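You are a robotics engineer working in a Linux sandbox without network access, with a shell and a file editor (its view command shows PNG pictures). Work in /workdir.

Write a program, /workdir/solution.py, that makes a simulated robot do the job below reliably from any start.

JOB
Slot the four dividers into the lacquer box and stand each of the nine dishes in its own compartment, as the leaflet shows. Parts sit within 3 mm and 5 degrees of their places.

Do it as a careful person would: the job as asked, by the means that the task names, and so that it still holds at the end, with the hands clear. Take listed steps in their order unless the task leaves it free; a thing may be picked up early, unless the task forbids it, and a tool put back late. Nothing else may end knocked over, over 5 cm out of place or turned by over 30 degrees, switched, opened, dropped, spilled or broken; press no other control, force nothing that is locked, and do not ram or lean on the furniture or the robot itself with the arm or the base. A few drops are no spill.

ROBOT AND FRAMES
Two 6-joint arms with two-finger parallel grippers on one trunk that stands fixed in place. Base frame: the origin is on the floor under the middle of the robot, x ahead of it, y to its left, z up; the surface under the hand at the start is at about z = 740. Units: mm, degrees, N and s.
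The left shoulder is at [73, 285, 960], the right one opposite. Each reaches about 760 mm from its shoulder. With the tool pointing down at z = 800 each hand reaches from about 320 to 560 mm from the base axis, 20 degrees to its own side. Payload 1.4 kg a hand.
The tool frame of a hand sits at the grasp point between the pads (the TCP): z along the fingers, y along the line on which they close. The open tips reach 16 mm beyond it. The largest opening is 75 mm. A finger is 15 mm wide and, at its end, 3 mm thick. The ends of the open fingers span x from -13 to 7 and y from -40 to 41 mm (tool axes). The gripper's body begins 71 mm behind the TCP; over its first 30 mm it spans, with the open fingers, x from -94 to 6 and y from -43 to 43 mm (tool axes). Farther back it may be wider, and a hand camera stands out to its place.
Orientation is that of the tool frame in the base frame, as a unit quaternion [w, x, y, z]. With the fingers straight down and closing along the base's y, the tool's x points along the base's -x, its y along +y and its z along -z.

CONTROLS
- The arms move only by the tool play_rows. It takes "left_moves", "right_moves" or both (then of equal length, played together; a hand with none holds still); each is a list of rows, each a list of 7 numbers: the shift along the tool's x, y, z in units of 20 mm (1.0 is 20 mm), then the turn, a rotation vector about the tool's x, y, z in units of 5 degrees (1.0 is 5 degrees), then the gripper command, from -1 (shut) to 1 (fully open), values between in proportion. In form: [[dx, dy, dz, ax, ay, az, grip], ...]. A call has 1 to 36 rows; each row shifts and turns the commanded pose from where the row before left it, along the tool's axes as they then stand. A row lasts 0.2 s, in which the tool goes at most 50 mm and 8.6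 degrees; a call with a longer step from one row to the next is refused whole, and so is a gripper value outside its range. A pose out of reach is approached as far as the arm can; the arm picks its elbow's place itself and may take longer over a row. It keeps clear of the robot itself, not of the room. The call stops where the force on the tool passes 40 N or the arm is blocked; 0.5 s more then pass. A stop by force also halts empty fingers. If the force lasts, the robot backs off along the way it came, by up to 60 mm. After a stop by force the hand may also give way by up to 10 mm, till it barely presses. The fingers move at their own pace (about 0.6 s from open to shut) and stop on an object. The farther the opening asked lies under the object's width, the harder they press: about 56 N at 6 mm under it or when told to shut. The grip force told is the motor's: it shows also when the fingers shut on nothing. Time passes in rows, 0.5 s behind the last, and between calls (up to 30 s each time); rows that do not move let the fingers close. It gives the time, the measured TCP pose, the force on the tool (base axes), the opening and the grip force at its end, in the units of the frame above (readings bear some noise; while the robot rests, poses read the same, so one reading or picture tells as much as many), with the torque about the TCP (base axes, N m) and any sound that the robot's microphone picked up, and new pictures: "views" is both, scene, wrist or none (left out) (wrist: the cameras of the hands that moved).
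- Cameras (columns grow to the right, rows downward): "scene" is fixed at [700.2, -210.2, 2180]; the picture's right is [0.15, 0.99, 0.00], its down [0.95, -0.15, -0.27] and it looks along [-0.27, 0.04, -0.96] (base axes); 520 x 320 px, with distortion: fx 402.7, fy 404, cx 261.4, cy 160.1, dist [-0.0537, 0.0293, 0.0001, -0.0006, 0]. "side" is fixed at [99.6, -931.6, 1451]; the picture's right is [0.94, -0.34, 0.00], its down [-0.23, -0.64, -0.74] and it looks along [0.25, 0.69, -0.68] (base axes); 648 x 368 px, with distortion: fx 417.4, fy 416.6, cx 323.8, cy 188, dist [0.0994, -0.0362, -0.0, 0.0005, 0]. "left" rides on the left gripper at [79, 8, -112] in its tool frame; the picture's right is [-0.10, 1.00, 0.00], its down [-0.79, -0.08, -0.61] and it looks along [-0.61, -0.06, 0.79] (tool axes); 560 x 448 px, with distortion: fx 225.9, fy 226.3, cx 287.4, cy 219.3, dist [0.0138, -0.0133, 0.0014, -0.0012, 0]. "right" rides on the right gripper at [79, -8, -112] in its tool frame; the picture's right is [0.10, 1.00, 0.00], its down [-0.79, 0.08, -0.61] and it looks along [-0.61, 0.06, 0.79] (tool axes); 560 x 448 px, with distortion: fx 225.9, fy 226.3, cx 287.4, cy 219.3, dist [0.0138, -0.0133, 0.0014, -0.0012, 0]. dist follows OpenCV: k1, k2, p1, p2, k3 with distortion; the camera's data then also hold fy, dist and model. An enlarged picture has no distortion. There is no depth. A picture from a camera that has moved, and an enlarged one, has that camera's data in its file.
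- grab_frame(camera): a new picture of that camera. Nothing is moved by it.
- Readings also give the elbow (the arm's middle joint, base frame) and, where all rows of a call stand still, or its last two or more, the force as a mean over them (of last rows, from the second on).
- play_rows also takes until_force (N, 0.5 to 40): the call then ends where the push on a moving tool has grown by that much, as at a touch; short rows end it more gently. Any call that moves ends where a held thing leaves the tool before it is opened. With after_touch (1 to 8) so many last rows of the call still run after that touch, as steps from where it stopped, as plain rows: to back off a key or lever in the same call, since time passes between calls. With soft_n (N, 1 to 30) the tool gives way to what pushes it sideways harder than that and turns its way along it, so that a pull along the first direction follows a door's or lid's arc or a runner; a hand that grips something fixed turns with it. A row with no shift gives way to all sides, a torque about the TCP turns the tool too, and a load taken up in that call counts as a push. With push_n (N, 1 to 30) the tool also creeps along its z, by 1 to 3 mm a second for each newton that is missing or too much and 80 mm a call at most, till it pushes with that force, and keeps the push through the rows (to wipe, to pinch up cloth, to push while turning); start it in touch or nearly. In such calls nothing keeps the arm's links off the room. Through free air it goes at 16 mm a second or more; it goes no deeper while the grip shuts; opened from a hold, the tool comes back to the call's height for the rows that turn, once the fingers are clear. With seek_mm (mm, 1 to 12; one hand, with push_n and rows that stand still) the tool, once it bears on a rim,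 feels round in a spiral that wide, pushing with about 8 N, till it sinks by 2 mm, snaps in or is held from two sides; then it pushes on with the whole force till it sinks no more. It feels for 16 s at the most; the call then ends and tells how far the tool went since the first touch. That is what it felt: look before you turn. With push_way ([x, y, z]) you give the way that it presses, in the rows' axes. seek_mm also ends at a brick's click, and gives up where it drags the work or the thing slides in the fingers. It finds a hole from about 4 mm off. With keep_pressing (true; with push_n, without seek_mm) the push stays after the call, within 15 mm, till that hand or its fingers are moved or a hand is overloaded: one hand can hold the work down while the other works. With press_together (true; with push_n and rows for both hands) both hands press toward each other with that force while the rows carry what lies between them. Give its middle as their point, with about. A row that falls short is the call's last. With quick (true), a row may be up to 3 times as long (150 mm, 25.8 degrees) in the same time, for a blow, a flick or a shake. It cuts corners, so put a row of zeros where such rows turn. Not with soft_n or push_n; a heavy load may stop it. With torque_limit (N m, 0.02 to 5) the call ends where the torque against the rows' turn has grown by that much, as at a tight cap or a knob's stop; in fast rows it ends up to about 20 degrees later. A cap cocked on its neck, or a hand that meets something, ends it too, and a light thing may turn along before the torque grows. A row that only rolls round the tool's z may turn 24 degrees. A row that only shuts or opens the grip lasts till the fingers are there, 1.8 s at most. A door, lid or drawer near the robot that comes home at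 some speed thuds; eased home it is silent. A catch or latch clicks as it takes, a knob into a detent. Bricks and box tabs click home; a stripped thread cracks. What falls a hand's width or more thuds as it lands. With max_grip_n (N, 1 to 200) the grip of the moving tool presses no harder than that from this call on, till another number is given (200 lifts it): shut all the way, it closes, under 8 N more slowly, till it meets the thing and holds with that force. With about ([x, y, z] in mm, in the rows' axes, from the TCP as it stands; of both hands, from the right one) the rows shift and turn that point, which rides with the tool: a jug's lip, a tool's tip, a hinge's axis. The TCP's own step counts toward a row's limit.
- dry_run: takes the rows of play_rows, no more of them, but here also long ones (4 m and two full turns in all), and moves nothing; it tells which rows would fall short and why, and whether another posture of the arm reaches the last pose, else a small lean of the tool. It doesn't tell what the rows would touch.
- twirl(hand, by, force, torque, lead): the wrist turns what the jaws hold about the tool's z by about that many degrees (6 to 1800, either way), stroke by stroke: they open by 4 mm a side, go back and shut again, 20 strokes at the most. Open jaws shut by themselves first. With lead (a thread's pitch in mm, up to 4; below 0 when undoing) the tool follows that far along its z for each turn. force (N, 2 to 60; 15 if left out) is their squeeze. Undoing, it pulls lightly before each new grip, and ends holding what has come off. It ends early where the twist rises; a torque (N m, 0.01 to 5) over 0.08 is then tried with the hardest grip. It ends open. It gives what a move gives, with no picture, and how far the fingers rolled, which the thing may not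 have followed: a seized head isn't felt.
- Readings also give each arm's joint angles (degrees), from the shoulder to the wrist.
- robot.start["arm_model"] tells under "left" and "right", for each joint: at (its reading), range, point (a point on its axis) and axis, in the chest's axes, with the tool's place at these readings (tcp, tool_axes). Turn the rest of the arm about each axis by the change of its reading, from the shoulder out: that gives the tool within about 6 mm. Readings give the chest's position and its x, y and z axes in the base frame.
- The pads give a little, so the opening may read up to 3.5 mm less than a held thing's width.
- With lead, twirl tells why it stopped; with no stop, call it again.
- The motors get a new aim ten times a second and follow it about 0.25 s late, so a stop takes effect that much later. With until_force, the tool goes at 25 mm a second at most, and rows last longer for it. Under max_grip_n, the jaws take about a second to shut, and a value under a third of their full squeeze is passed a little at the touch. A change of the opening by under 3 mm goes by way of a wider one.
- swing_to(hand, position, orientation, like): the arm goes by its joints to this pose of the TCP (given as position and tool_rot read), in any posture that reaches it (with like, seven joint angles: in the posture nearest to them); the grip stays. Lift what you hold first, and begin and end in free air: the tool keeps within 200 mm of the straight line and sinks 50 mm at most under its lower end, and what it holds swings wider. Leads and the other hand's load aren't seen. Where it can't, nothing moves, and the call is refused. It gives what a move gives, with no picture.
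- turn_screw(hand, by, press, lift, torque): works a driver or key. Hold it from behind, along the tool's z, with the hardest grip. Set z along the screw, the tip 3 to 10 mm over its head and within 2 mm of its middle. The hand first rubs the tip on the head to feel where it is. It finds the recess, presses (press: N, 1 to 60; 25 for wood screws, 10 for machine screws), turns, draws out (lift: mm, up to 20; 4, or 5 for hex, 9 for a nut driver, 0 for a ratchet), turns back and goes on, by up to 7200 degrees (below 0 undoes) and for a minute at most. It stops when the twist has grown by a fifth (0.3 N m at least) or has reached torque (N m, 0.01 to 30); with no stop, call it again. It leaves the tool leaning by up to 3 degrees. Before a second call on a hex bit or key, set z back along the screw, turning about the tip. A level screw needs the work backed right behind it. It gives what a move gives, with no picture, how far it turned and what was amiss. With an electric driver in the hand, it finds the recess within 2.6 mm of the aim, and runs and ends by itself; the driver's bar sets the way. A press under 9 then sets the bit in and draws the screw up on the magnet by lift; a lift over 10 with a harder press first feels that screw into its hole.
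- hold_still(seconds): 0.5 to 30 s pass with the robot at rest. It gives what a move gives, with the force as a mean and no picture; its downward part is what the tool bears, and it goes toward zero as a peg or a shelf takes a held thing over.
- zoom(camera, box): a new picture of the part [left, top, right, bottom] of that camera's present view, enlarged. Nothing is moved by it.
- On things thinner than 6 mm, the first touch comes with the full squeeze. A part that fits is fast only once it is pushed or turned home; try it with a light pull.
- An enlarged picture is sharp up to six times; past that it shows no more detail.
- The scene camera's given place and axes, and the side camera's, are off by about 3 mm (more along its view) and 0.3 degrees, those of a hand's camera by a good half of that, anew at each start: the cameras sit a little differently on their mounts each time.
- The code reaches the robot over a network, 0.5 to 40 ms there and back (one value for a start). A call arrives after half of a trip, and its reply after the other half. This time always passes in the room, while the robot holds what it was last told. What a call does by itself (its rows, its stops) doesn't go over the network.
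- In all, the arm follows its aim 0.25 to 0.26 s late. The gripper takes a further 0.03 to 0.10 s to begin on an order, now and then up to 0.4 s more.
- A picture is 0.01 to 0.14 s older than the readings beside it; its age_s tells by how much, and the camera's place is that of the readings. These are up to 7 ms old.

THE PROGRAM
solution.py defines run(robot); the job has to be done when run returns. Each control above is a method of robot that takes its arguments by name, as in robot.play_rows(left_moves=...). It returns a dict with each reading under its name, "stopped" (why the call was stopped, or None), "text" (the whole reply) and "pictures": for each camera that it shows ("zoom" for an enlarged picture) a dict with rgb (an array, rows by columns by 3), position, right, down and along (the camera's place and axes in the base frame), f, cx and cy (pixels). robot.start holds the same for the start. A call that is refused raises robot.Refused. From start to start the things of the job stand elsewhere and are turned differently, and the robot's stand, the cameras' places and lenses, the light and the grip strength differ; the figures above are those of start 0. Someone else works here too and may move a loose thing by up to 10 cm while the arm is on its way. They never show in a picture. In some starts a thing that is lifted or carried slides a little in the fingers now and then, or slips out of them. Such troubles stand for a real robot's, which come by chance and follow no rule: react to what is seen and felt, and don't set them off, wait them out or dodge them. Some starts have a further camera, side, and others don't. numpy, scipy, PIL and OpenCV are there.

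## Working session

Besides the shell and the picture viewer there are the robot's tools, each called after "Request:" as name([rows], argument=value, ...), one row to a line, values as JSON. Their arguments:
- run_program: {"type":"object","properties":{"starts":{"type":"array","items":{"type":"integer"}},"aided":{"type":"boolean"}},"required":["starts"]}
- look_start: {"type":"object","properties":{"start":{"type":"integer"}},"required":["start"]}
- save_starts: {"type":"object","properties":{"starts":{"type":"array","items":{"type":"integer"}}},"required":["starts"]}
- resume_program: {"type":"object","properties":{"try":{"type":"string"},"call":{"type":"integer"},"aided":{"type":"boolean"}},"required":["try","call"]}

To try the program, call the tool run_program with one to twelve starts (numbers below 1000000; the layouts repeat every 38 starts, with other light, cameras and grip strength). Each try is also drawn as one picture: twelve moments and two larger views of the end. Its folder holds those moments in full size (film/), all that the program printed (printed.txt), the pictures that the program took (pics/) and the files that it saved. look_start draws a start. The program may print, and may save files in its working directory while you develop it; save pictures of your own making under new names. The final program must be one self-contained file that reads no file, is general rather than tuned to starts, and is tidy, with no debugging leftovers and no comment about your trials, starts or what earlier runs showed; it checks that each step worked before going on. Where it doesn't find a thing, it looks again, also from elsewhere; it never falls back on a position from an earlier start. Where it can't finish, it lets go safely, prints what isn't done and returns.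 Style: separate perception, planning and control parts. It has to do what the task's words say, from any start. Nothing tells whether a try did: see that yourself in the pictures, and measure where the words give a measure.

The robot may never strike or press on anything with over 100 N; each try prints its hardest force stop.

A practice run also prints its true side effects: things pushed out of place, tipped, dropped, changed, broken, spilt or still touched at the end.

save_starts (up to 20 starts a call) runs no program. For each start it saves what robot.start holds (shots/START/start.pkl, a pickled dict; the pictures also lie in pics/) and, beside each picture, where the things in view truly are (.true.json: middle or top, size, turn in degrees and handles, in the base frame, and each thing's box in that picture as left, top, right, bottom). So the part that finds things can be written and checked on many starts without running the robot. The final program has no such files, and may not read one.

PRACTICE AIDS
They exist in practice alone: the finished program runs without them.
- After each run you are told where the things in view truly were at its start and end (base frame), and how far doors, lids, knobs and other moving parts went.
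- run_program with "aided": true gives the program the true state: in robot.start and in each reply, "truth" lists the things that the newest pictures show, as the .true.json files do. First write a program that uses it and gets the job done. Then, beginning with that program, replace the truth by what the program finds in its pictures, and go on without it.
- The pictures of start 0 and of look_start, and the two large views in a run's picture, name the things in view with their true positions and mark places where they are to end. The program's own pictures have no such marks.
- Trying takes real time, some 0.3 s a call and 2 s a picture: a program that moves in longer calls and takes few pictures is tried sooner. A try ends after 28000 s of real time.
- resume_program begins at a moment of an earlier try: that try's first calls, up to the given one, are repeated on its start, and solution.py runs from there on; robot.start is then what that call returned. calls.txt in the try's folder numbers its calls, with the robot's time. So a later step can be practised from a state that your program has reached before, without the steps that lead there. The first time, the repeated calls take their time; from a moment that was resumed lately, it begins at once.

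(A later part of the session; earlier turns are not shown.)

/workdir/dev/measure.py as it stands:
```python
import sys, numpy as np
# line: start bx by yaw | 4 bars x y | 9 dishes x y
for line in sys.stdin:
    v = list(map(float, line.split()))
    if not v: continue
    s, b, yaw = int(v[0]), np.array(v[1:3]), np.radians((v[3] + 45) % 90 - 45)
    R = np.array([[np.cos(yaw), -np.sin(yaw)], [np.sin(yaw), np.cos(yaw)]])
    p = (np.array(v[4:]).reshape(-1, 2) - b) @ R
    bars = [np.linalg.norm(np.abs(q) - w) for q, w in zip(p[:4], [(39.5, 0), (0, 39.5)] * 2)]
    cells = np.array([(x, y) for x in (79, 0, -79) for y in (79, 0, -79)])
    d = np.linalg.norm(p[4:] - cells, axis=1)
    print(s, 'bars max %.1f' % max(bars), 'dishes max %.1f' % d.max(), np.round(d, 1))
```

Request:
run_program(starts=[236,238,239,240,241,242,243,244,245,246,262,272])

```text
start 236: the program ran to its end; ended at 896 s after 481 calls; force stops 0; side effects: none; picture: runs/066_start236/film.png
truly, at the start (base frame, mm): lacquer box middle [424.0, -6.0, 755.0], turned -90.0 degrees; plain divider middle [453.0, 314.0, 755.0], turned -4.0 degrees; black divider middle [456.0, 364.0, 755.0], turned -4.0 degrees; plain divider middle [446.0, 214.0, 755.0], turned -4.0 degrees; black divider middle [449.0, 264.0, 755.0], turned -4.0 degrees; black bean dish middle [419.0, -364.0, 764.0], turned -180.0 degrees; egg roll dish middle [501.0, -181.0, 764.0], turned -84.0 degrees; kelp roll dish middle [365.0, -275.0, 764.0], turned -16.0 degrees; fish cake dish middle [654.0, -435.0, 760.0], turned 8.0 degrees; prawn dish middle [365.0, -193.0, 764.0], turned 58.0 degrees; chestnut dish middle [553.0, -323.0, 764.0], turned 95.0 degrees; lotus root dish middle [456.0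, -487.0, 760.0], turned -90.0 degrees; salmon roe dish middle [476.0, -258.0, 764.0], turned -34.0 degrees; carrot dish middle [280.0, -355.0, 762.0], turned -150.0 degrees; serving tray middle [465.0, -275.0, 746.0], turned -90.0 degrees; divider tray middle [451.0, 289.0, 746.0], turned -94.0 degrees
truly, at the end (base frame, mm): lacquer box middle [424.0, -5.0, 755.0], turned -90.0 degrees; plain divider middle [463.0, -6.0, 758.0], turned -90.0 degrees; black divider middle [424.0, 34.0, 758.0], turned 0.0 degrees; plain divider middle [384.0, -5.0, 758.0], turned -90.0 degrees; black divider middle [423.0, -45.0, 758.0], turned 0.0 degrees; black bean dish middle [503.0, 74.0, 767.0], turned -143.0 degrees; egg roll dish middle [505.0, -6.0, 767.0], turned -65.0 degrees; kelp roll dish middle [502.0, -85.0, 767.0], turned 34.0 degrees; fish cake dish middle [424.0, 72.0, 767.0], turned 67.0 degrees; prawn dish middle [424.0, -5.0, 767.0], turned 87.0 degrees; chestnut dish middle [423.0, -86.0, 767.0], turned -126.0 degrees; lotus root dish middle [346.0, 73.0, 767.0], turned -20.0 degrees; salmon roe dish middle [346.0, -5.0, 767.0], turned 7.0 degrees; carrot dish middle [345.0, -84.0, 767.0], turned -60.0 degrees; divider tray middle [451.0, 289.0, 746.0], turned -94.0 degrees
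Setback: the plain divider does not go into its slot
All dividers and dishes are in their places.

start 238: the program ran to its end; ended at 755 s after 411 calls; force stops 0; side effects: none; picture: runs/066_start238/film.png
truly, at the start (base frame, mm): lacquer box middle [457.0, -40.0, 755.0], turned -93.0 degrees; plain divider middle [518.0, 261.0, 755.0], turned -1.0 degrees; black divider middle [518.0, 311.0, 755.0], turned -1.0 degrees; plain divider middle [516.0, 161.0, 755.0], turned -1.0 degrees; black divider middle [517.0, 211.0, 755.0], turned -1.0 degrees; black bean dish middle [522.0, -500.0, 760.0], turned -112.0 degrees; egg roll dish middle [634.0, -138.0, 760.0], turned -161.0 degrees; kelp roll dish middle [754.0, -332.0, 760.0], turned 54.0 degrees; fish cake dish middle [689.0, -459.0, 762.0], turned -127.0 degrees; prawn dish middle [436.0, -541.0, 760.0], turned 147.0 degrees; chestnut dish middle [608.0, -321.0, 764.0], turned 95.0 degrees; lotus root dish middle [381.0, -294.0, 764.0], turned 25.0 degrees; salmon roe dish middle [464.0, -233.0, 764.0], turned -111.0 degrees; carrot dish middle [478.0, -324.0, 764.0], turned 77.0 degrees; serving tray middle [508.0, -320.0, 746.0], turned -90.0 degrees; divider tray middle [517.0, 236.0, 746.0], turned -91.0 degrees
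truly, at the end (base frame, mm): lacquer box middle [457.0, -40.0, 755.0], turned -93.0 degrees; plain divider middle [497.0, -42.0, 758.0], turned -93.0 degrees; black divider middle [459.0, -1.0, 758.0], turned -3.0 degrees; plain divider middle [418.0, -38.0, 758.0], turned -93.0 degrees; black divider middle [455.0, -80.0, 758.0], turned -3.0 degrees; black bean dish middle [540.0, 35.0, 767.0], turned -52.0 degrees; egg roll dish middle [537.0, -43.0, 767.0], turned -140.0 degrees; kelp roll dish middle [533.0, -123.0, 767.0], turned 85.0 degrees; fish cake dish middle [462.0, 39.0, 767.0], turned -79.0 degrees; prawn dish middle [458.0, -40.0, 767.0], turned -133.0 degrees; chestnut dish middle [453.0, -119.0, 767.0], turned 137.0 degrees; lotus root dish middle [383.0, 43.0, 767.0], turned 65.0 degrees; salmon roe dish middle [379.0, -35.0, 767.0], turned -72.0 degrees; carrot dish middle [374.0, -115.0, 767.0], turned 125.0 degrees
All dividers and dishes are in their places.

start 239: the program ran to its end; ended at 716 s after 390 calls; force stops 0; side effects: none; picture: runs/066_start239/film.png
truly, at the start (base frame, mm): lacquer box middle [376.0, -29.0, 755.0], turned -90.0 degrees; plain divider middle [415.0, 260.0, 755.0], turned 0.0 degrees; black divider middle [415.0, 310.0, 755.0], turned 0.0 degrees; plain divider middle [415.0, 160.0, 755.0], turned 0.0 degrees; black divider middle [415.0, 210.0, 755.0], turned 0.0 degrees; black bean dish middle [544.0, -415.0, 764.0], turned 134.0 degrees; egg roll dish middle [479.0, -238.0, 764.0], turned -11.0 degrees; kelp roll dish middle [508.0, -532.0, 760.0], turned 2.0 degrees; fish cake dish middle [622.0, -304.0, 760.0], turned -152.0 degrees; prawn dish middle [427.0, -414.0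, 764.0], turned 139.0 degrees; chestnut dish middle [315.0, -228.0, 764.0], turned -134.0 degrees; lotus root dish middle [304.0, -422.0, 764.0], turned -102.0 degrees; salmon roe dish middle [550.0, -13.0, 760.0], turned -155.0 degrees; carrot dish middle [415.0, -325.0, 764.0], turned -154.0 degrees; serving tray middle [415.0, -325.0, 746.0], turned -90.0 degrees; divider tray middle [415.0, 235.0, 746.0], turned -90.0 degrees
truly, at the end (base frame, mm): lacquer box middle [376.0, -29.0, 755.0], turned -90.0 degrees; plain divider middle [415.0, -29.0, 758.0], turned -90.0 degrees; black divider middle [376.0, 10.0, 758.0], turned 0.0 degrees; plain divider middle [336.0, -29.0, 758.0], turned -90.0 degrees; black divider middle [376.0, -69.0, 758.0], turned 0.0 degrees; black bean dish middle [456.0, 49.0, 767.0], turned -166.0 degrees; egg roll dish middle [455.0, -29.0, 767.0], turned 28.0 degrees; kelp roll dish middle [455.0, -107.0, 767.0], turned 94.0 degrees; fish cake dish middle [376.0, 49.0, 767.0], turned -143.0 degrees; prawn dish middle [377.0, -30.0, 767.0], turned -160.0 degrees; chestnut dish middle [376.0, -108.0, 767.0], turned -95.0 degrees; lotus root dish middle [298.0, 49.0, 767.0], turned -22.0 degrees; salmon roe dish middle [297.0, -28.0, 767.0], turned -136.0 degrees; carrot dish middle [298.0, -109.0, 767.0], turned -104.0 degrees; divider tray middle [415.0, 235.0, 746.0], turned -90.0 degrees
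All dividers and dishes are in their places.

start 240: the program ran to its end; ended at 806 s after 434 calls; force stops 0; side effects: none; picture: runs/066_start240/film.png
truly, at the start (base frame, mm): lacquer box middle [446.0, -6.0, 755.0], turned -91.0 degrees; plain divider middle [515.0, 310.0, 755.0], turned 0.0 degrees; black divider middle [515.0, 360.0, 755.0], turned 0.0 degrees; plain divider middle [515.0, 210.0, 755.0], turned 0.0 degrees; black divider middle [515.0, 260.0, 755.0], turned 0.0 degrees; black bean dish middle [571.0, -478.0, 760.0], turned -38.0 degrees; egg roll dish middle [428.0, -196.0, 764.0], turned -23.0 degrees; kelp roll dish middle [383.0, -280.0, 764.0], turned 99.0 degrees; fish cake dish middle [801.0, -270.0, 760.0], turned -99.0 degrees; prawn dish middle [523.0, -372.0, 764.0], turned 43.0 degrees; chestnut dish middle [550.0, -285.0, 764.0], turned 125.0 degrees; lotus root dish middle [428.0, -363.0, 764.0], turned -112.0 degrees; salmon roe dish middle [515.0, -193.0, 764.0], turned 169.0 degrees; carrot dish middle [636.0, -2.0, 760.0], turned -89.0 degrees; serving tray middle [515.0, -275.0, 746.0], turned -90.0 degrees; divider tray middle [515.0, 285.0, 746.0], turned -90.0 degrees
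truly, at the end (base frame, mm): lacquer box middle [446.0, -6.0, 755.0], turned -91.0 degrees; plain divider middle [406.0, -5.0, 758.0], turned -91.0 degrees; black divider middle [446.0, 33.0, 758.0], turned -1.0 degrees; plain divider middle [486.0, -7.0, 758.0], turned -91.0 degrees; black divider middle [445.0, -45.0, 758.0], turned -1.0 degrees; black bean dish middle [526.0, 73.0, 767.0], turned 13.0 degrees; egg roll dish middle [525.0, -8.0, 767.0], turned 7.0 degrees; kelp roll dish middle [524.0, -87.0, 767.0], turned 139.0 degrees; fish cake dish middle [448.0, 74.0, 767.0], turned -58.0 degrees; prawn dish middle [447.0, -6.0, 767.0], turned 103.0 degrees; chestnut dish middle [445.0, -85.0, 767.0], turned 163.0 degrees; lotus root dish middle [369.0, 75.0, 767.0], turned -52.0 degrees; salmon roe dish middle [368.0, -5.0, 767.0], turned -162.0 degrees; carrot dish middle [365.0, -83.0, 767.0], turned -76.0 degrees; divider tray middle [515.0, 285.0, 746.0], turned -90.0 degrees
All dividers and dishes are in their places.

start 241: the program ran to its end; ended at 667 s after 355 calls; force stops 0; side effects: none; picture: runs/066_start241/film.png
truly, at the start (base frame, mm): lacquer box middle [363.0, -40.0, 755.0], turned -90.0 degrees; plain divider middle [420.0, 269.0, 755.0], turned -1.0 degrees; black divider middle [421.0, 319.0, 755.0], turned -1.0 degrees; plain divider middle [419.0, 169.0, 755.0], turned -1.0 degrees; black divider middle [420.0, 219.0, 755.0], turned -1.0 degrees; black bean dish middle [415.0, -407.0, 764.0], turned -90.0 degrees; egg roll dish middle [544.0, -148.0, 760.0], turned -71.0 degrees; kelp roll dish middle [291.0, -342.0, 764.0], turned 15.0 degrees; fish cake dish middle [515.0, -255.0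, 764.0], turned -156.0 degrees; prawn dish middle [285.0, -238.0, 764.0], turned -32.0 degrees; chestnut dish middle [497.0, -517.0, 760.0], turned 3.0 degrees; lotus root dish middle [326.0, -422.0, 764.0], turned 67.0 degrees; salmon roe dish middle [408.0, -328.0, 764.0], turned 127.0 degrees; carrot dish middle [540.0, -405.0, 764.0], turned -168.0 degrees; serving tray middle [415.0, -325.0, 746.0], turned -90.0 degrees; divider tray middle [420.0, 244.0, 746.0], turned -91.0 degrees
truly, at the end (base frame, mm): lacquer box middle [363.0, -40.0, 755.0], turned -90.0 degrees; plain divider middle [402.0, -40.0, 758.0], turned -90.0 degrees; black divider middle [363.0, -79.0, 758.0], turned 0.0 degrees; plain divider middle [323.0, -40.0, 758.0], turned -90.0 degrees; black divider middle [362.0, 0.0, 758.0], turned 0.0 degrees; black bean dish middle [442.0, 39.0, 767.0], turned 0.0 degrees; egg roll dish middle [443.0, -39.0, 767.0], turned -31.0 degrees; kelp roll dish middle [441.0, -119.0, 767.0], turned 95.0 degrees; fish cake dish middle [364.0, 40.0, 767.0], turned -107.0 degrees; prawn dish middle [362.0, -40.0, 767.0], turned -13.0 degrees; chestnut dish middle [363.0, -120.0, 767.0], turned 82.0 degrees; lotus root dish middle [284.0, 38.0, 767.0], turned 146.0 degrees; salmon roe dish middle [284.0, -41.0, 767.0], turned -172.0 degrees; carrot dish middle [285.0, -119.0, 767.0], turned -108.0 degrees; divider tray middle [420.0, 244.0, 746.0], turned -91.0 degrees
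All dividers and dishes are in their places.

start 242: the program ran to its end; ended at 819 s after 463 calls; force stops 0; side effects: none; picture: runs/066_start242/film.png
truly, at the start (base frame, mm): lacquer box middle [423.0, 49.0, 755.0], turned -91.0 degrees; plain divider middle [465.0, 360.0, 755.0], turned 0.0 degrees; black divider middle [465.0, 410.0, 755.0], turned 0.0 degrees; plain divider middle [465.0, 260.0, 755.0], turned 0.0 degrees; black divider middle [465.0, 310.0, 755.0], turned 0.0 degrees; black bean dish middle [422.0, -404.0, 760.0], turned -100.0 degrees; egg roll dish middle [596.0, 31.0, 760.0], turned -4.0 degrees; kelp roll dish middle [627.0, -408.0, 760.0], turned -147.0 degrees; fish cake dish middle [509.0, -317.0, 764.0], turned -165.0 degrees; prawn dish middle [565.0, -230.0, 764.0], turned 104.0 degrees; chestnut dish middle [280.0, -192.0, 762.0], turned -38.0 degrees; lotus root dish middle [260.0, -294.0, 760.0], turned 178.0 degrees; salmon roe dish middle [465.0, -143.0, 764.0], turned 169.0 degrees; carrot dish middle [424.0, -238.0, 764.0], turned -58.0 degrees; divider tray middle [465.0, 335.0, 746.0], turned -90.0 degrees; serving tray middle [465.0, -225.0, 746.0], turned -90.0 degrees
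truly, at the end (base frame, mm): lacquer box middle [423.0, 50.0, 755.0], turned -91.0 degrees; plain divider middle [462.0, 49.0, 758.0], turned -91.0 degrees; black divider middle [423.0, 89.0, 758.0], turned -1.0 degrees; plain divider middle [383.0, 50.0, 758.0], turned -91.0 degrees; black divider middle [422.0, 10.0, 758.0], turned -1.0 degrees; black bean dish middle [504.0, 128.0, 767.0], turned -40.0 degrees; egg roll dish middle [502.0, 49.0, 767.0], turned -12.0 degrees; kelp roll dish middle [501.0, -30.0, 767.0], turned -98.0 degrees; fish cake dish middle [425.0, 130.0, 767.0], turned -117.0 degrees; prawn dish middle [423.0, 49.0, 767.0], turned 142.0 degrees; chestnut dish middle [422.0, -29.0, 767.0], turned -48.0 degrees; lotus root dish middle [345.0, 128.0, 767.0], turned -52.0 degrees; salmon roe dish middle [343.0, 51.0, 767.0], turned -172.0 degrees; carrot dish middle [342.0, -30.0, 767.0], turned -19.0 degrees; divider tray middle [465.0, 335.0, 746.0], turned -90.0 degrees
All dividers and dishes are in their places.

start 243: the program ran to its end; ended at 892 s after 488 calls; force stops 0; side effects: none; picture: runs/066_start243/film.png
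truly, at the start (base frame, mm): lacquer box middle [346.0, -47.0, 755.0], turned 87.0 degrees; plain divider middle [358.0, 270.0, 755.0], turned -5.0 degrees; black divider middle [362.0, 320.0, 755.0], turned -5.0 degrees; plain divider middle [350.0, 171.0, 755.0], turned -5.0 degrees; black divider middle [354.0, 220.0, 755.0], turned -5.0 degrees; black bean dish middle [365.0, -407.0, 764.0], turned -90.0 degrees; egg roll dish middle [545.0, -468.0, 760.0], turned 86.0 degrees; kelp roll dish middle [372.0, -322.0, 764.0], turned -101.0 degrees; fish cake dish middle [368.0, -498.0, 760.0], turned -156.0 degrees; prawn dish middle [269.0, -229.0, 764.0], turned 110.0 degrees; chestnut dish middle [177.0, -268.0, 760.0], turned 84.0 degrees; lotus root dish middle [228.0, -489.0, 760.0], turned -57.0 degrees; salmon roe dish middle [497.0, -268.0, 765.0], turned 59.0 degrees; carrot dish middle [467.0, -349.0, 764.0], turned -111.0 degrees; serving tray middle [365.0, -325.0, 746.0], turned -90.0 degrees; divider tray middle [356.0, 245.0, 746.0], turned -95.0 degrees
truly, at the end (base frame, mm): lacquer box middle [346.0, -47.0, 755.0], turned 87.0 degrees; plain divider middle [386.0, -49.0, 758.0], turned -93.0 degrees; black divider middle [344.0, -87.0, 758.0], turned -3.0 degrees; plain divider middle [307.0, -45.0, 758.0], turned -93.0 degrees; black divider middle [348.0, -8.0, 758.0], turned -3.0 degrees; black bean dish middle [430.0, 29.0, 767.0], turned -19.0 degrees; egg roll dish middle [426.0, -52.0, 767.0], turned 146.0 degrees; kelp roll dish middle [420.0, -130.0, 767.0], turned -50.0 degrees; fish cake dish middle [351.0, 31.0, 767.0], turned -76.0 degrees; prawn dish middle [347.0, -47.0, 767.0], turned 99.0 degrees; chestnut dish middle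 [342.0, -126.0, 767.0], turned 154.0 degrees; lotus root dish middle [272.0, 34.0, 767.0], turned 72.0 degrees; salmon roe dish middle [268.0, -44.0, 767.0], turned 125.0 degrees; carrot dish middle [265.0, -121.0, 767.0], turned -51.0 degrees; divider tray middle [356.0, 246.0, 746.0], turned -95.0 degrees
Setback: the hand's camera does not show the salmon roe dish where it was
All dividers and dishes are in their places.

start 244: the program ran to its end; ended at 742 s after 412 calls; force stops 0; side effects: none; picture: runs/066_start244/film.png
truly, at the start (base frame, mm): lacquer box middle [371.0, -46.0, 755.0], turned -92.0 degrees; plain divider middle [396.0, 265.0, 755.0], turned 7.0 degrees; black divider middle [391.0, 314.0, 755.0], turned 7.0 degrees; plain divider middle [408.0, 165.0, 755.0], turned 7.0 degrees; black divider middle [402.0, 215.0, 755.0], turned 7.0 degrees; black bean dish middle [587.0, -501.0, 760.0], turned 106.0 degrees; egg roll dish middle [515.0, -243.0, 764.0], turned -53.0 degrees; kelp roll dish middle [314.0, -354.0, 764.0], turned -74.0 degrees; fish cake dish middle [388.0, -526.0, 760.0], turned -65.0 degrees; prawn dish middle [230.0, -308.0, 762.0], turned 4.0 degrees; chestnut dish middle [339.0, -236.0, 764.0], turned 106.0 degrees; lotus root dish middle [404.0, -416.0, 764.0], turned 166.0 degrees; salmon roe dish middle [489.0, -406.0, 764.0], turned -6.0 degrees; carrot dish middle [434.0, -268.0, 764.0], turned 95.0 degrees; serving tray middle [415.0, -325.0, 746.0], turned -90.0 degrees; divider tray middle [399.0, 240.0, 746.0], turned -83.0 degrees
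truly, at the end (base frame, mm): lacquer box middle [371.0, -46.0, 755.0], turned -92.0 degrees; plain divider middle [410.0, -47.0, 758.0], turned -92.0 degrees; black divider middle [369.0, -85.0, 758.0], turned -2.0 degrees; plain divider middle [331.0, -44.0, 758.0], turned -92.0 degrees; black divider middle [372.0, -6.0, 758.0], turned -2.0 degrees; black bean dish middle [454.0, 30.0, 767.0], turned -176.0 degrees; egg roll dish middle [450.0, -49.0, 767.0], turned -24.0 degrees; kelp roll dish middle [447.0, -128.0, 767.0], turned -34.0 degrees; fish cake dish middle [374.0, 33.0, 767.0], turned 4.0 degrees; prawn dish middle [372.0, -46.0, 767.0], turned -61.0 degrees; chestnut dish middle [369.0, -125.0, 767.0], turned 125.0 degrees; lotus root dish middle [295.0, 36.0, 767.0], turned -144.0 degrees; salmon roe dish middle [293.0, -43.0, 767.0], turned 44.0 degrees; carrot dish middle [289.0, -122.0, 767.0], turned 124.0 degrees; divider tray middle [399.0, 240.0, 746.0], turned -83.0 degrees
Setback: the hand's camera does not show the black bean dish where it was
All dividers and dishes are in their places.

start 245: the program ran to its end; ended at 854 s after 477 calls; force stops 0; side effects: none; picture: runs/066_start245/film.png
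truly, at the start (base frame, mm): lacquer box middle [461.0, 47.0, 755.0], turned -87.0 degrees; plain divider middle [511.0, 368.0, 755.0], turned -8.0 degrees; black divider middle [518.0, 417.0, 755.0], turned -8.0 degrees; plain divider middle [498.0, 269.0, 755.0], turned -8.0 degrees; black divider middle [505.0, 318.0, 755.0], turned -8.0 degrees; black bean dish middle [491.0, -275.0, 764.0], turned 148.0 degrees; egg roll dish middle [649.0, 0.0, 760.0], turned 107.0 degrees; kelp roll dish middle [609.0, -406.0, 760.0], turned -163.0 degrees; fish cake dish middle [700.0, -252.0, 762.0], turned -42.0 degrees; prawn dish middle [330.0, -302.0, 762.0], turned 96.0 degrees; chestnut dish middle [598.0, -300.0, 764.0], turned 28.0 degrees; lotus root dish middle [403.0, -193.0, 764.0], turned 116.0 degrees; salmon roe dish middle [615.0, -193.0, 764.0], turned 93.0 degrees; carrot dish middle [474.0, -139.0, 764.0], turned 64.0 degrees; divider tray middle [508.0, 343.0, 746.0], turned -98.0 degrees; serving tray middle [515.0, -225.0, 746.0], turned -90.0 degrees
truly, at the end (base frame, mm): lacquer box middle [461.0, 47.0, 755.0], turned -87.0 degrees; plain divider middle [421.0, 45.0, 758.0], turned -87.0 degrees; black divider middle [458.0, 87.0, 758.0], turned 3.0 degrees; plain divider middle [500.0, 49.0, 758.0], turned -87.0 degrees; black divider middle [462.0, 8.0, 758.0], turned 3.0 degrees; black bean dish middle [538.0, 130.0, 767.0], turned -153.0 degrees; egg roll dish middle [538.0, 51.0, 767.0], turned 116.0 degrees; kelp roll dish middle [544.0, -26.0, 767.0], turned -166.0 degrees; fish cake dish middle [457.0, 127.0, 767.0], turned 7.0 degrees; prawn dish middle [461.0, 47.0, 767.0], turned -134.0 degrees; chestnut dish middle [465.0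, -32.0, 767.0], turned 77.0 degrees; lotus root dish middle [378.0, 121.0, 767.0], turned 154.0 degrees; salmon roe dish middle [382.0, 44.0, 767.0], turned 132.0 degrees; carrot dish middle [386.0, -37.0, 767.0], turned 110.0 degrees; divider tray middle [508.0, 343.0, 746.0], turned -98.0 degrees
Setback: the right arm was stopped: stopped in row 10 (right hand): the held thing left the tool; the commanded pose is now the measured one
All dividers and dishes are in their places.

start 246: the program ran to its end; ended at 746 s after 408 calls; force stops 0; side effects: none; picture: runs/066_start246/film.png
truly, at the start (base frame, mm): lacquer box middle [360.0, -39.0, 755.0], turned -88.0 degrees; plain divider middle [415.0, 260.0, 755.0], turned 0.0 degrees; black divider middle [415.0, 310.0, 755.0], turned 0.0 degrees; plain divider middle [415.0, 160.0, 755.0], turned 0.0 degrees; black divider middle [415.0, 210.0, 755.0], turned 0.0 degrees; black bean dish middle [441.0, -520.0, 760.0], turned -49.0 degrees; egg roll dish middle [723.0, -335.0, 760.0], turned 7.0 degrees; kelp roll dish middle [315.0, -325.0, 764.0], turned -16.0 degrees; fish cake dish middle [443.0, -412.0, 764.0], turned 121.0 degrees; prawn dish middle [230.0, -246.0, 762.0], turned -7.0 degrees; chestnut dish middle [515.0, -325.0, 764.0], turned 95.0 degrees; lotus root dish middle [325.0, -516.0, 760.0], turned 2.0 degrees; salmon roe dish middle [326.0, -231.0, 764.0], turned -37.0 degrees; carrot dish middle [423.0, -285.0, 764.0], turned -174.0 degrees; serving tray middle [415.0, -325.0, 746.0], turned -90.0 degrees; divider tray middle [415.0, 235.0, 746.0], turned -90.0 degrees
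truly, at the end (base frame, mm): lacquer box middle [360.0, -39.0, 755.0], turned -88.0 degrees; plain divider middle [399.0, -38.0, 758.0], turned -88.0 degrees; black divider middle [358.0, 0.0, 758.0], turned 2.0 degrees; plain divider middle [320.0, -40.0, 758.0], turned -88.0 degrees; black divider middle [360.0, -79.0, 758.0], turned 2.0 degrees; black bean dish middle [436.0, 42.0, 767.0], turned 31.0 degrees; egg roll dish middle [437.0, -37.0, 767.0], turned 56.0 degrees; kelp roll dish middle [441.0, -116.0, 767.0], turned 42.0 degrees; fish cake dish middle [358.0, 40.0, 767.0], turned -168.0 degrees; prawn dish middle [359.0, -40.0, 767.0], turned -84.0 degrees; chestnut dish middle [362.0, -118.0, 767.0], turned 154.0 degrees; lotus root dish middle [279.0, 37.0, 767.0], turned 92.0 degrees; salmon roe dish middle [281.0, -41.0, 767.0], turned 4.0 degrees; carrot dish middle [284.0, -120.0, 767.0], turned -124.0 degrees; divider tray middle [415.0, 235.0, 746.0], turned -90.0 degrees
All dividers and dishes are in their places.

start 262: the program ran to its end; ended at 12389 s after 3818 calls; force stops 0; side effects: osechi fish cake on the floor; picture: runs/066_start262/film.png
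truly, at the start (base frame, mm): lacquer box middle [506.0, -43.0, 755.0], turned 97.0 degrees; plain divider middle [515.0, 260.0, 755.0], turned 0.0 degrees; black divider middle [515.0, 310.0, 755.0], turned 0.0 degrees; plain divider middle [515.0, 160.0, 755.0], turned 0.0 degrees; black divider middle [515.0, 210.0, 755.0], turned 0.0 degrees; black bean dish middle [501.0, -520.0, 760.0], turned 141.0 degrees; egg roll dish middle [615.0, -296.0, 764.0], turned -40.0 degrees; kelp roll dish middle [520.0, -376.0, 764.0], turned 115.0 degrees; fish cake dish middle [753.0, -517.0, 760.0], turned -84.0 degrees; prawn dish middle [330.0, -236.0, 762.0], turned -156.0 degrees; chestnut dish middle [716.0, -403.0, 760.0], turned 166.0 degrees; lotus root dish middle [362.0, -489.0, 760.0], turned 17.0 degrees; salmon roe dish middle [515.0, -243.0, 764.0], turned 169.0 degrees; carrot dish middle [330.0, -367.0, 762.0], turned 117.0 degrees; serving tray middle [515.0, -325.0, 746.0], turned -90.0 degrees; divider tray middle [515.0, 235.0, 746.0], turned -90.0 degrees
truly, at the end (base frame, mm): lacquer box middle [506.0, -42.0, 755.0], turned 97.0 degrees; plain divider middle [545.0, -38.0, 758.0], turned -83.0 degrees; black divider middle [511.0, -81.0, 758.0], turned 7.0 degrees; plain divider middle [467.0, -47.0, 758.0], turned -83.0 degrees; black divider middle [501.0, -3.0, 758.0], turned 7.0 degrees; black bean dish middle [577.0, 46.0, 767.0], turned -140.0 degrees; egg roll dish middle [584.0, -32.0, 767.0], turned -9.0 degrees; kelp roll dish middle [594.0, -112.0, 767.0], turned 157.0 degrees; fish cake dish middle [673.0, -755.0, 20.0], turned -88.0 degrees; prawn dish middle [506.0, -41.0, 767.0], turned -83.0 degrees; chestnut dish middle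 [515.0, -120.0, 767.0], turned -134.0 degrees; lotus root dish middle [418.0, 27.0, 767.0], turned 96.0 degrees; salmon roe dish middle [427.0, -52.0, 767.0], turned -140.0 degrees; carrot dish middle [438.0, -131.0, 767.0], turned -80.0 degrees
Setback: the fish cake dish is nowhere to be seen
Setback: the fish cake dish is nowhere to be seen
Setback: the right arm was stopped: stopped in row 13 (right hand): the held thing left the tool; the commanded pose is now the measured one
Setback: the carrot dish is nowhere to be seen
Setback: the hand's camera does not show the fish cake dish where it was
Setback: no dish is to be seen within reach
Setback: the fingers missed the fish cake dish
Setback: the hand's camera does not show the fish cake dish where it was
Setback: the hand's camera does not show the fish cake dish where it was
Setback: the hand's camera does not show the fish cake dish where it was
Setback: the hand's camera does not show the fish cake dish where it was
Setback: the fingers missed the fish cake dish
Setback: the hand's camera does not show the fish cake dish where it was
Setback: the hand's camera does not show the fish cake dish where it was
Setback: the fingers missed the fish cake dish
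Setback: the hand's camera does not show the fish cake dish where it was
Setback: the fingers missed the fish cake dish
Setback: the hand's camera does not show the fish cake dish where it was
Setback: the hand's camera does not show the fish cake dish where it was
Not in place: fish cake dish

start 272: the program ran to its end; ended at 1521 s after 736 calls; force stops 0; side effects: none; picture: runs/066_start272/film.png
truly, at the start (base frame, mm): lacquer box middle [415.0, -40.0, 755.0], turned -94.0 degrees; plain divider middle [465.0, 268.0, 755.0], turned 2.0 degrees; black divider middle [463.0, 318.0, 755.0], turned 2.0 degrees; plain divider middle [469.0, 168.0, 755.0], turned 2.0 degrees; black divider middle [467.0, 218.0, 755.0], turned 2.0 degrees; black bean dish middle [370.0, -228.0, 764.0], turned -57.0 degrees; egg roll dish middle [522.0, -230.0, 764.0], turned 175.0 degrees; kelp roll dish middle [466.0, -554.0, 760.0], turned -168.0 degrees; fish cake dish middle [390.0, -520.0, 760.0], turned -80.0 degrees; prawn dish middle [562.0, -348.0, 764.0], turned 174.0 degrees; chestnut dish middle [448.0, -333.0, 764.0], turned -20.0 degrees; lotus root dish middle [661.0, -533.0, 760.0], turned 26.0 degrees; salmon roe dish middle [366.0, -332.0, 764.0], turned 49.0 degrees; carrot dish middle [779.0, -320.0, 760.0], turned -56.0 degrees; serving tray middle [465.0, -325.0, 746.0], turned -90.0 degrees; divider tray middle [466.0, 243.0, 746.0], turned -88.0 degrees
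truly, at the end (base frame, mm): lacquer box middle [415.0, -40.0, 755.0], turned -94.0 degrees; plain divider middle [454.0, -43.0, 758.0], turned -94.0 degrees; black divider middle [412.0, -79.0, 758.0], turned -4.0 degrees; plain divider middle [376.0, -37.0, 758.0], turned -94.0 degrees; black divider middle [418.0, -1.0, 758.0], turned -4.0 degrees; black bean dish middle [499.0, 34.0, 767.0], turned -27.0 degrees; egg roll dish middle [493.0, -44.0, 767.0], turned -155.0 degrees; kelp roll dish middle [489.0, -125.0, 767.0], turned -98.0 degrees; fish cake dish middle [421.0, 39.0, 767.0], turned -10.0 degrees; prawn dish middle [415.0, -40.0, 767.0], turned -137.0 degrees; chestnut dish middle [409.0, -119.0, 767.0], turned 28.0 degrees; lotus root dish middle [343.0, 45.0, 767.0], turned 85.0 degrees; salmon roe dish middle [337.0, -33.0, 767.0], turned 98.0 degrees; carrot dish middle [331.0, -113.0, 767.0], turned 74.0 degrees; divider tray middle [466.0, 243.0, 746.0], turned -88.0 degrees
Setback: the fingers missed the carrot dish
Setback: the black divider does not come down beside the carrot dish
All dividers and dishes are in their places.
```

```bash
cd /workdir; cmp solution.py runs/066_start272/solution.py && echo same; python3 dev/measure.py <<'E' | cut -c1-34
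236 424 -5 -90 463 -6 424 34 384 -5 423 -45 503 74 505 -6 502 -85 424 72 424 -5 423 -86 346 73 346 -5 345 -84
238 457 -40 -93 497 -42 459 -1 418 -38 455 -80 540 35 537 -43 533 -123 462 39 458 -40 453 -119 383 43 379 -35 374 -115
239 376 -29 -90 415 -29 376 10 336 -29 376 -69 456 49 455 -29 455 -107 376 49 377 -30 376 -108 298 49 297 -28 298 -109
240 446 -6 -91 406 -5 446 33 486 -7 445 -45 526 73 525 -8 524 -87 448 74 447 -6 445 -85 369 75 368 -5 365 -83
241 363 -40 -90 402 -40 363 -79 323 -40 362 0 442 39 443 -39 441 -119 364 40 362 -40 363 -120 284 38 284 -41 285 -119
242 423 50 -91 462 49 423 89 383 50 422 10 504 128 502 49 501 -30 425 130 423 49 422 -29 345 128 343 51 342 -30
243 346 -47 87 386 -49 344 -87 307 -45 348 -8 430 29 426 -52 420 -130 351 31 347 -47 342 -126 272 34 268 -44 265 -121
244 371 -46 -92 410 -47 369 -85 331 -44 372 -6 454 30 450 -49 447 -128 374 33 372 -46 369 -125 295 36 293 -43 289 -122
245 461 47 -87 421 45 458 87 500 49 462 8 538 130 538 51 544 -26 457 127 461 47 465 -32 378 121 382 44 386 -37
246 360 -39 -88 399 -38 358 0 320 -40 360 -79 436 42 437 -37 441 -116 358 40 359 -40 362 -118 279 37 281 -41 284 -120
272 415 -40 -94 454 -43 412 -79 376 -37 418 -1 499 34 493 -44 489 -125 421 39 415 -40 409 -119 343 45 337 -33 331 -113
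E
```

```text
same
236 bars max 1.1 dishes max 2.2 [0
238 bars max 0.6 dishes max 1.6 [0
239 bars max 0.5 dishes max 1.4 [1
240 bars max 0.8 dishes max 1.4 [1
241 bars max 1.1 dishes max 1.4 [0
242 bars max 0.9 dishes max 2.5 [0
243 bars max 0.6 dishes max 2.2 [1
244 bars max 0.8 dishes max 1.3 [1
245 bars max 1.2 dishes max 2.2 [2
246 bars max 1.5 dishes max 2.1 [0
272 bars max 0.5 dishes max 1.7 [0
```

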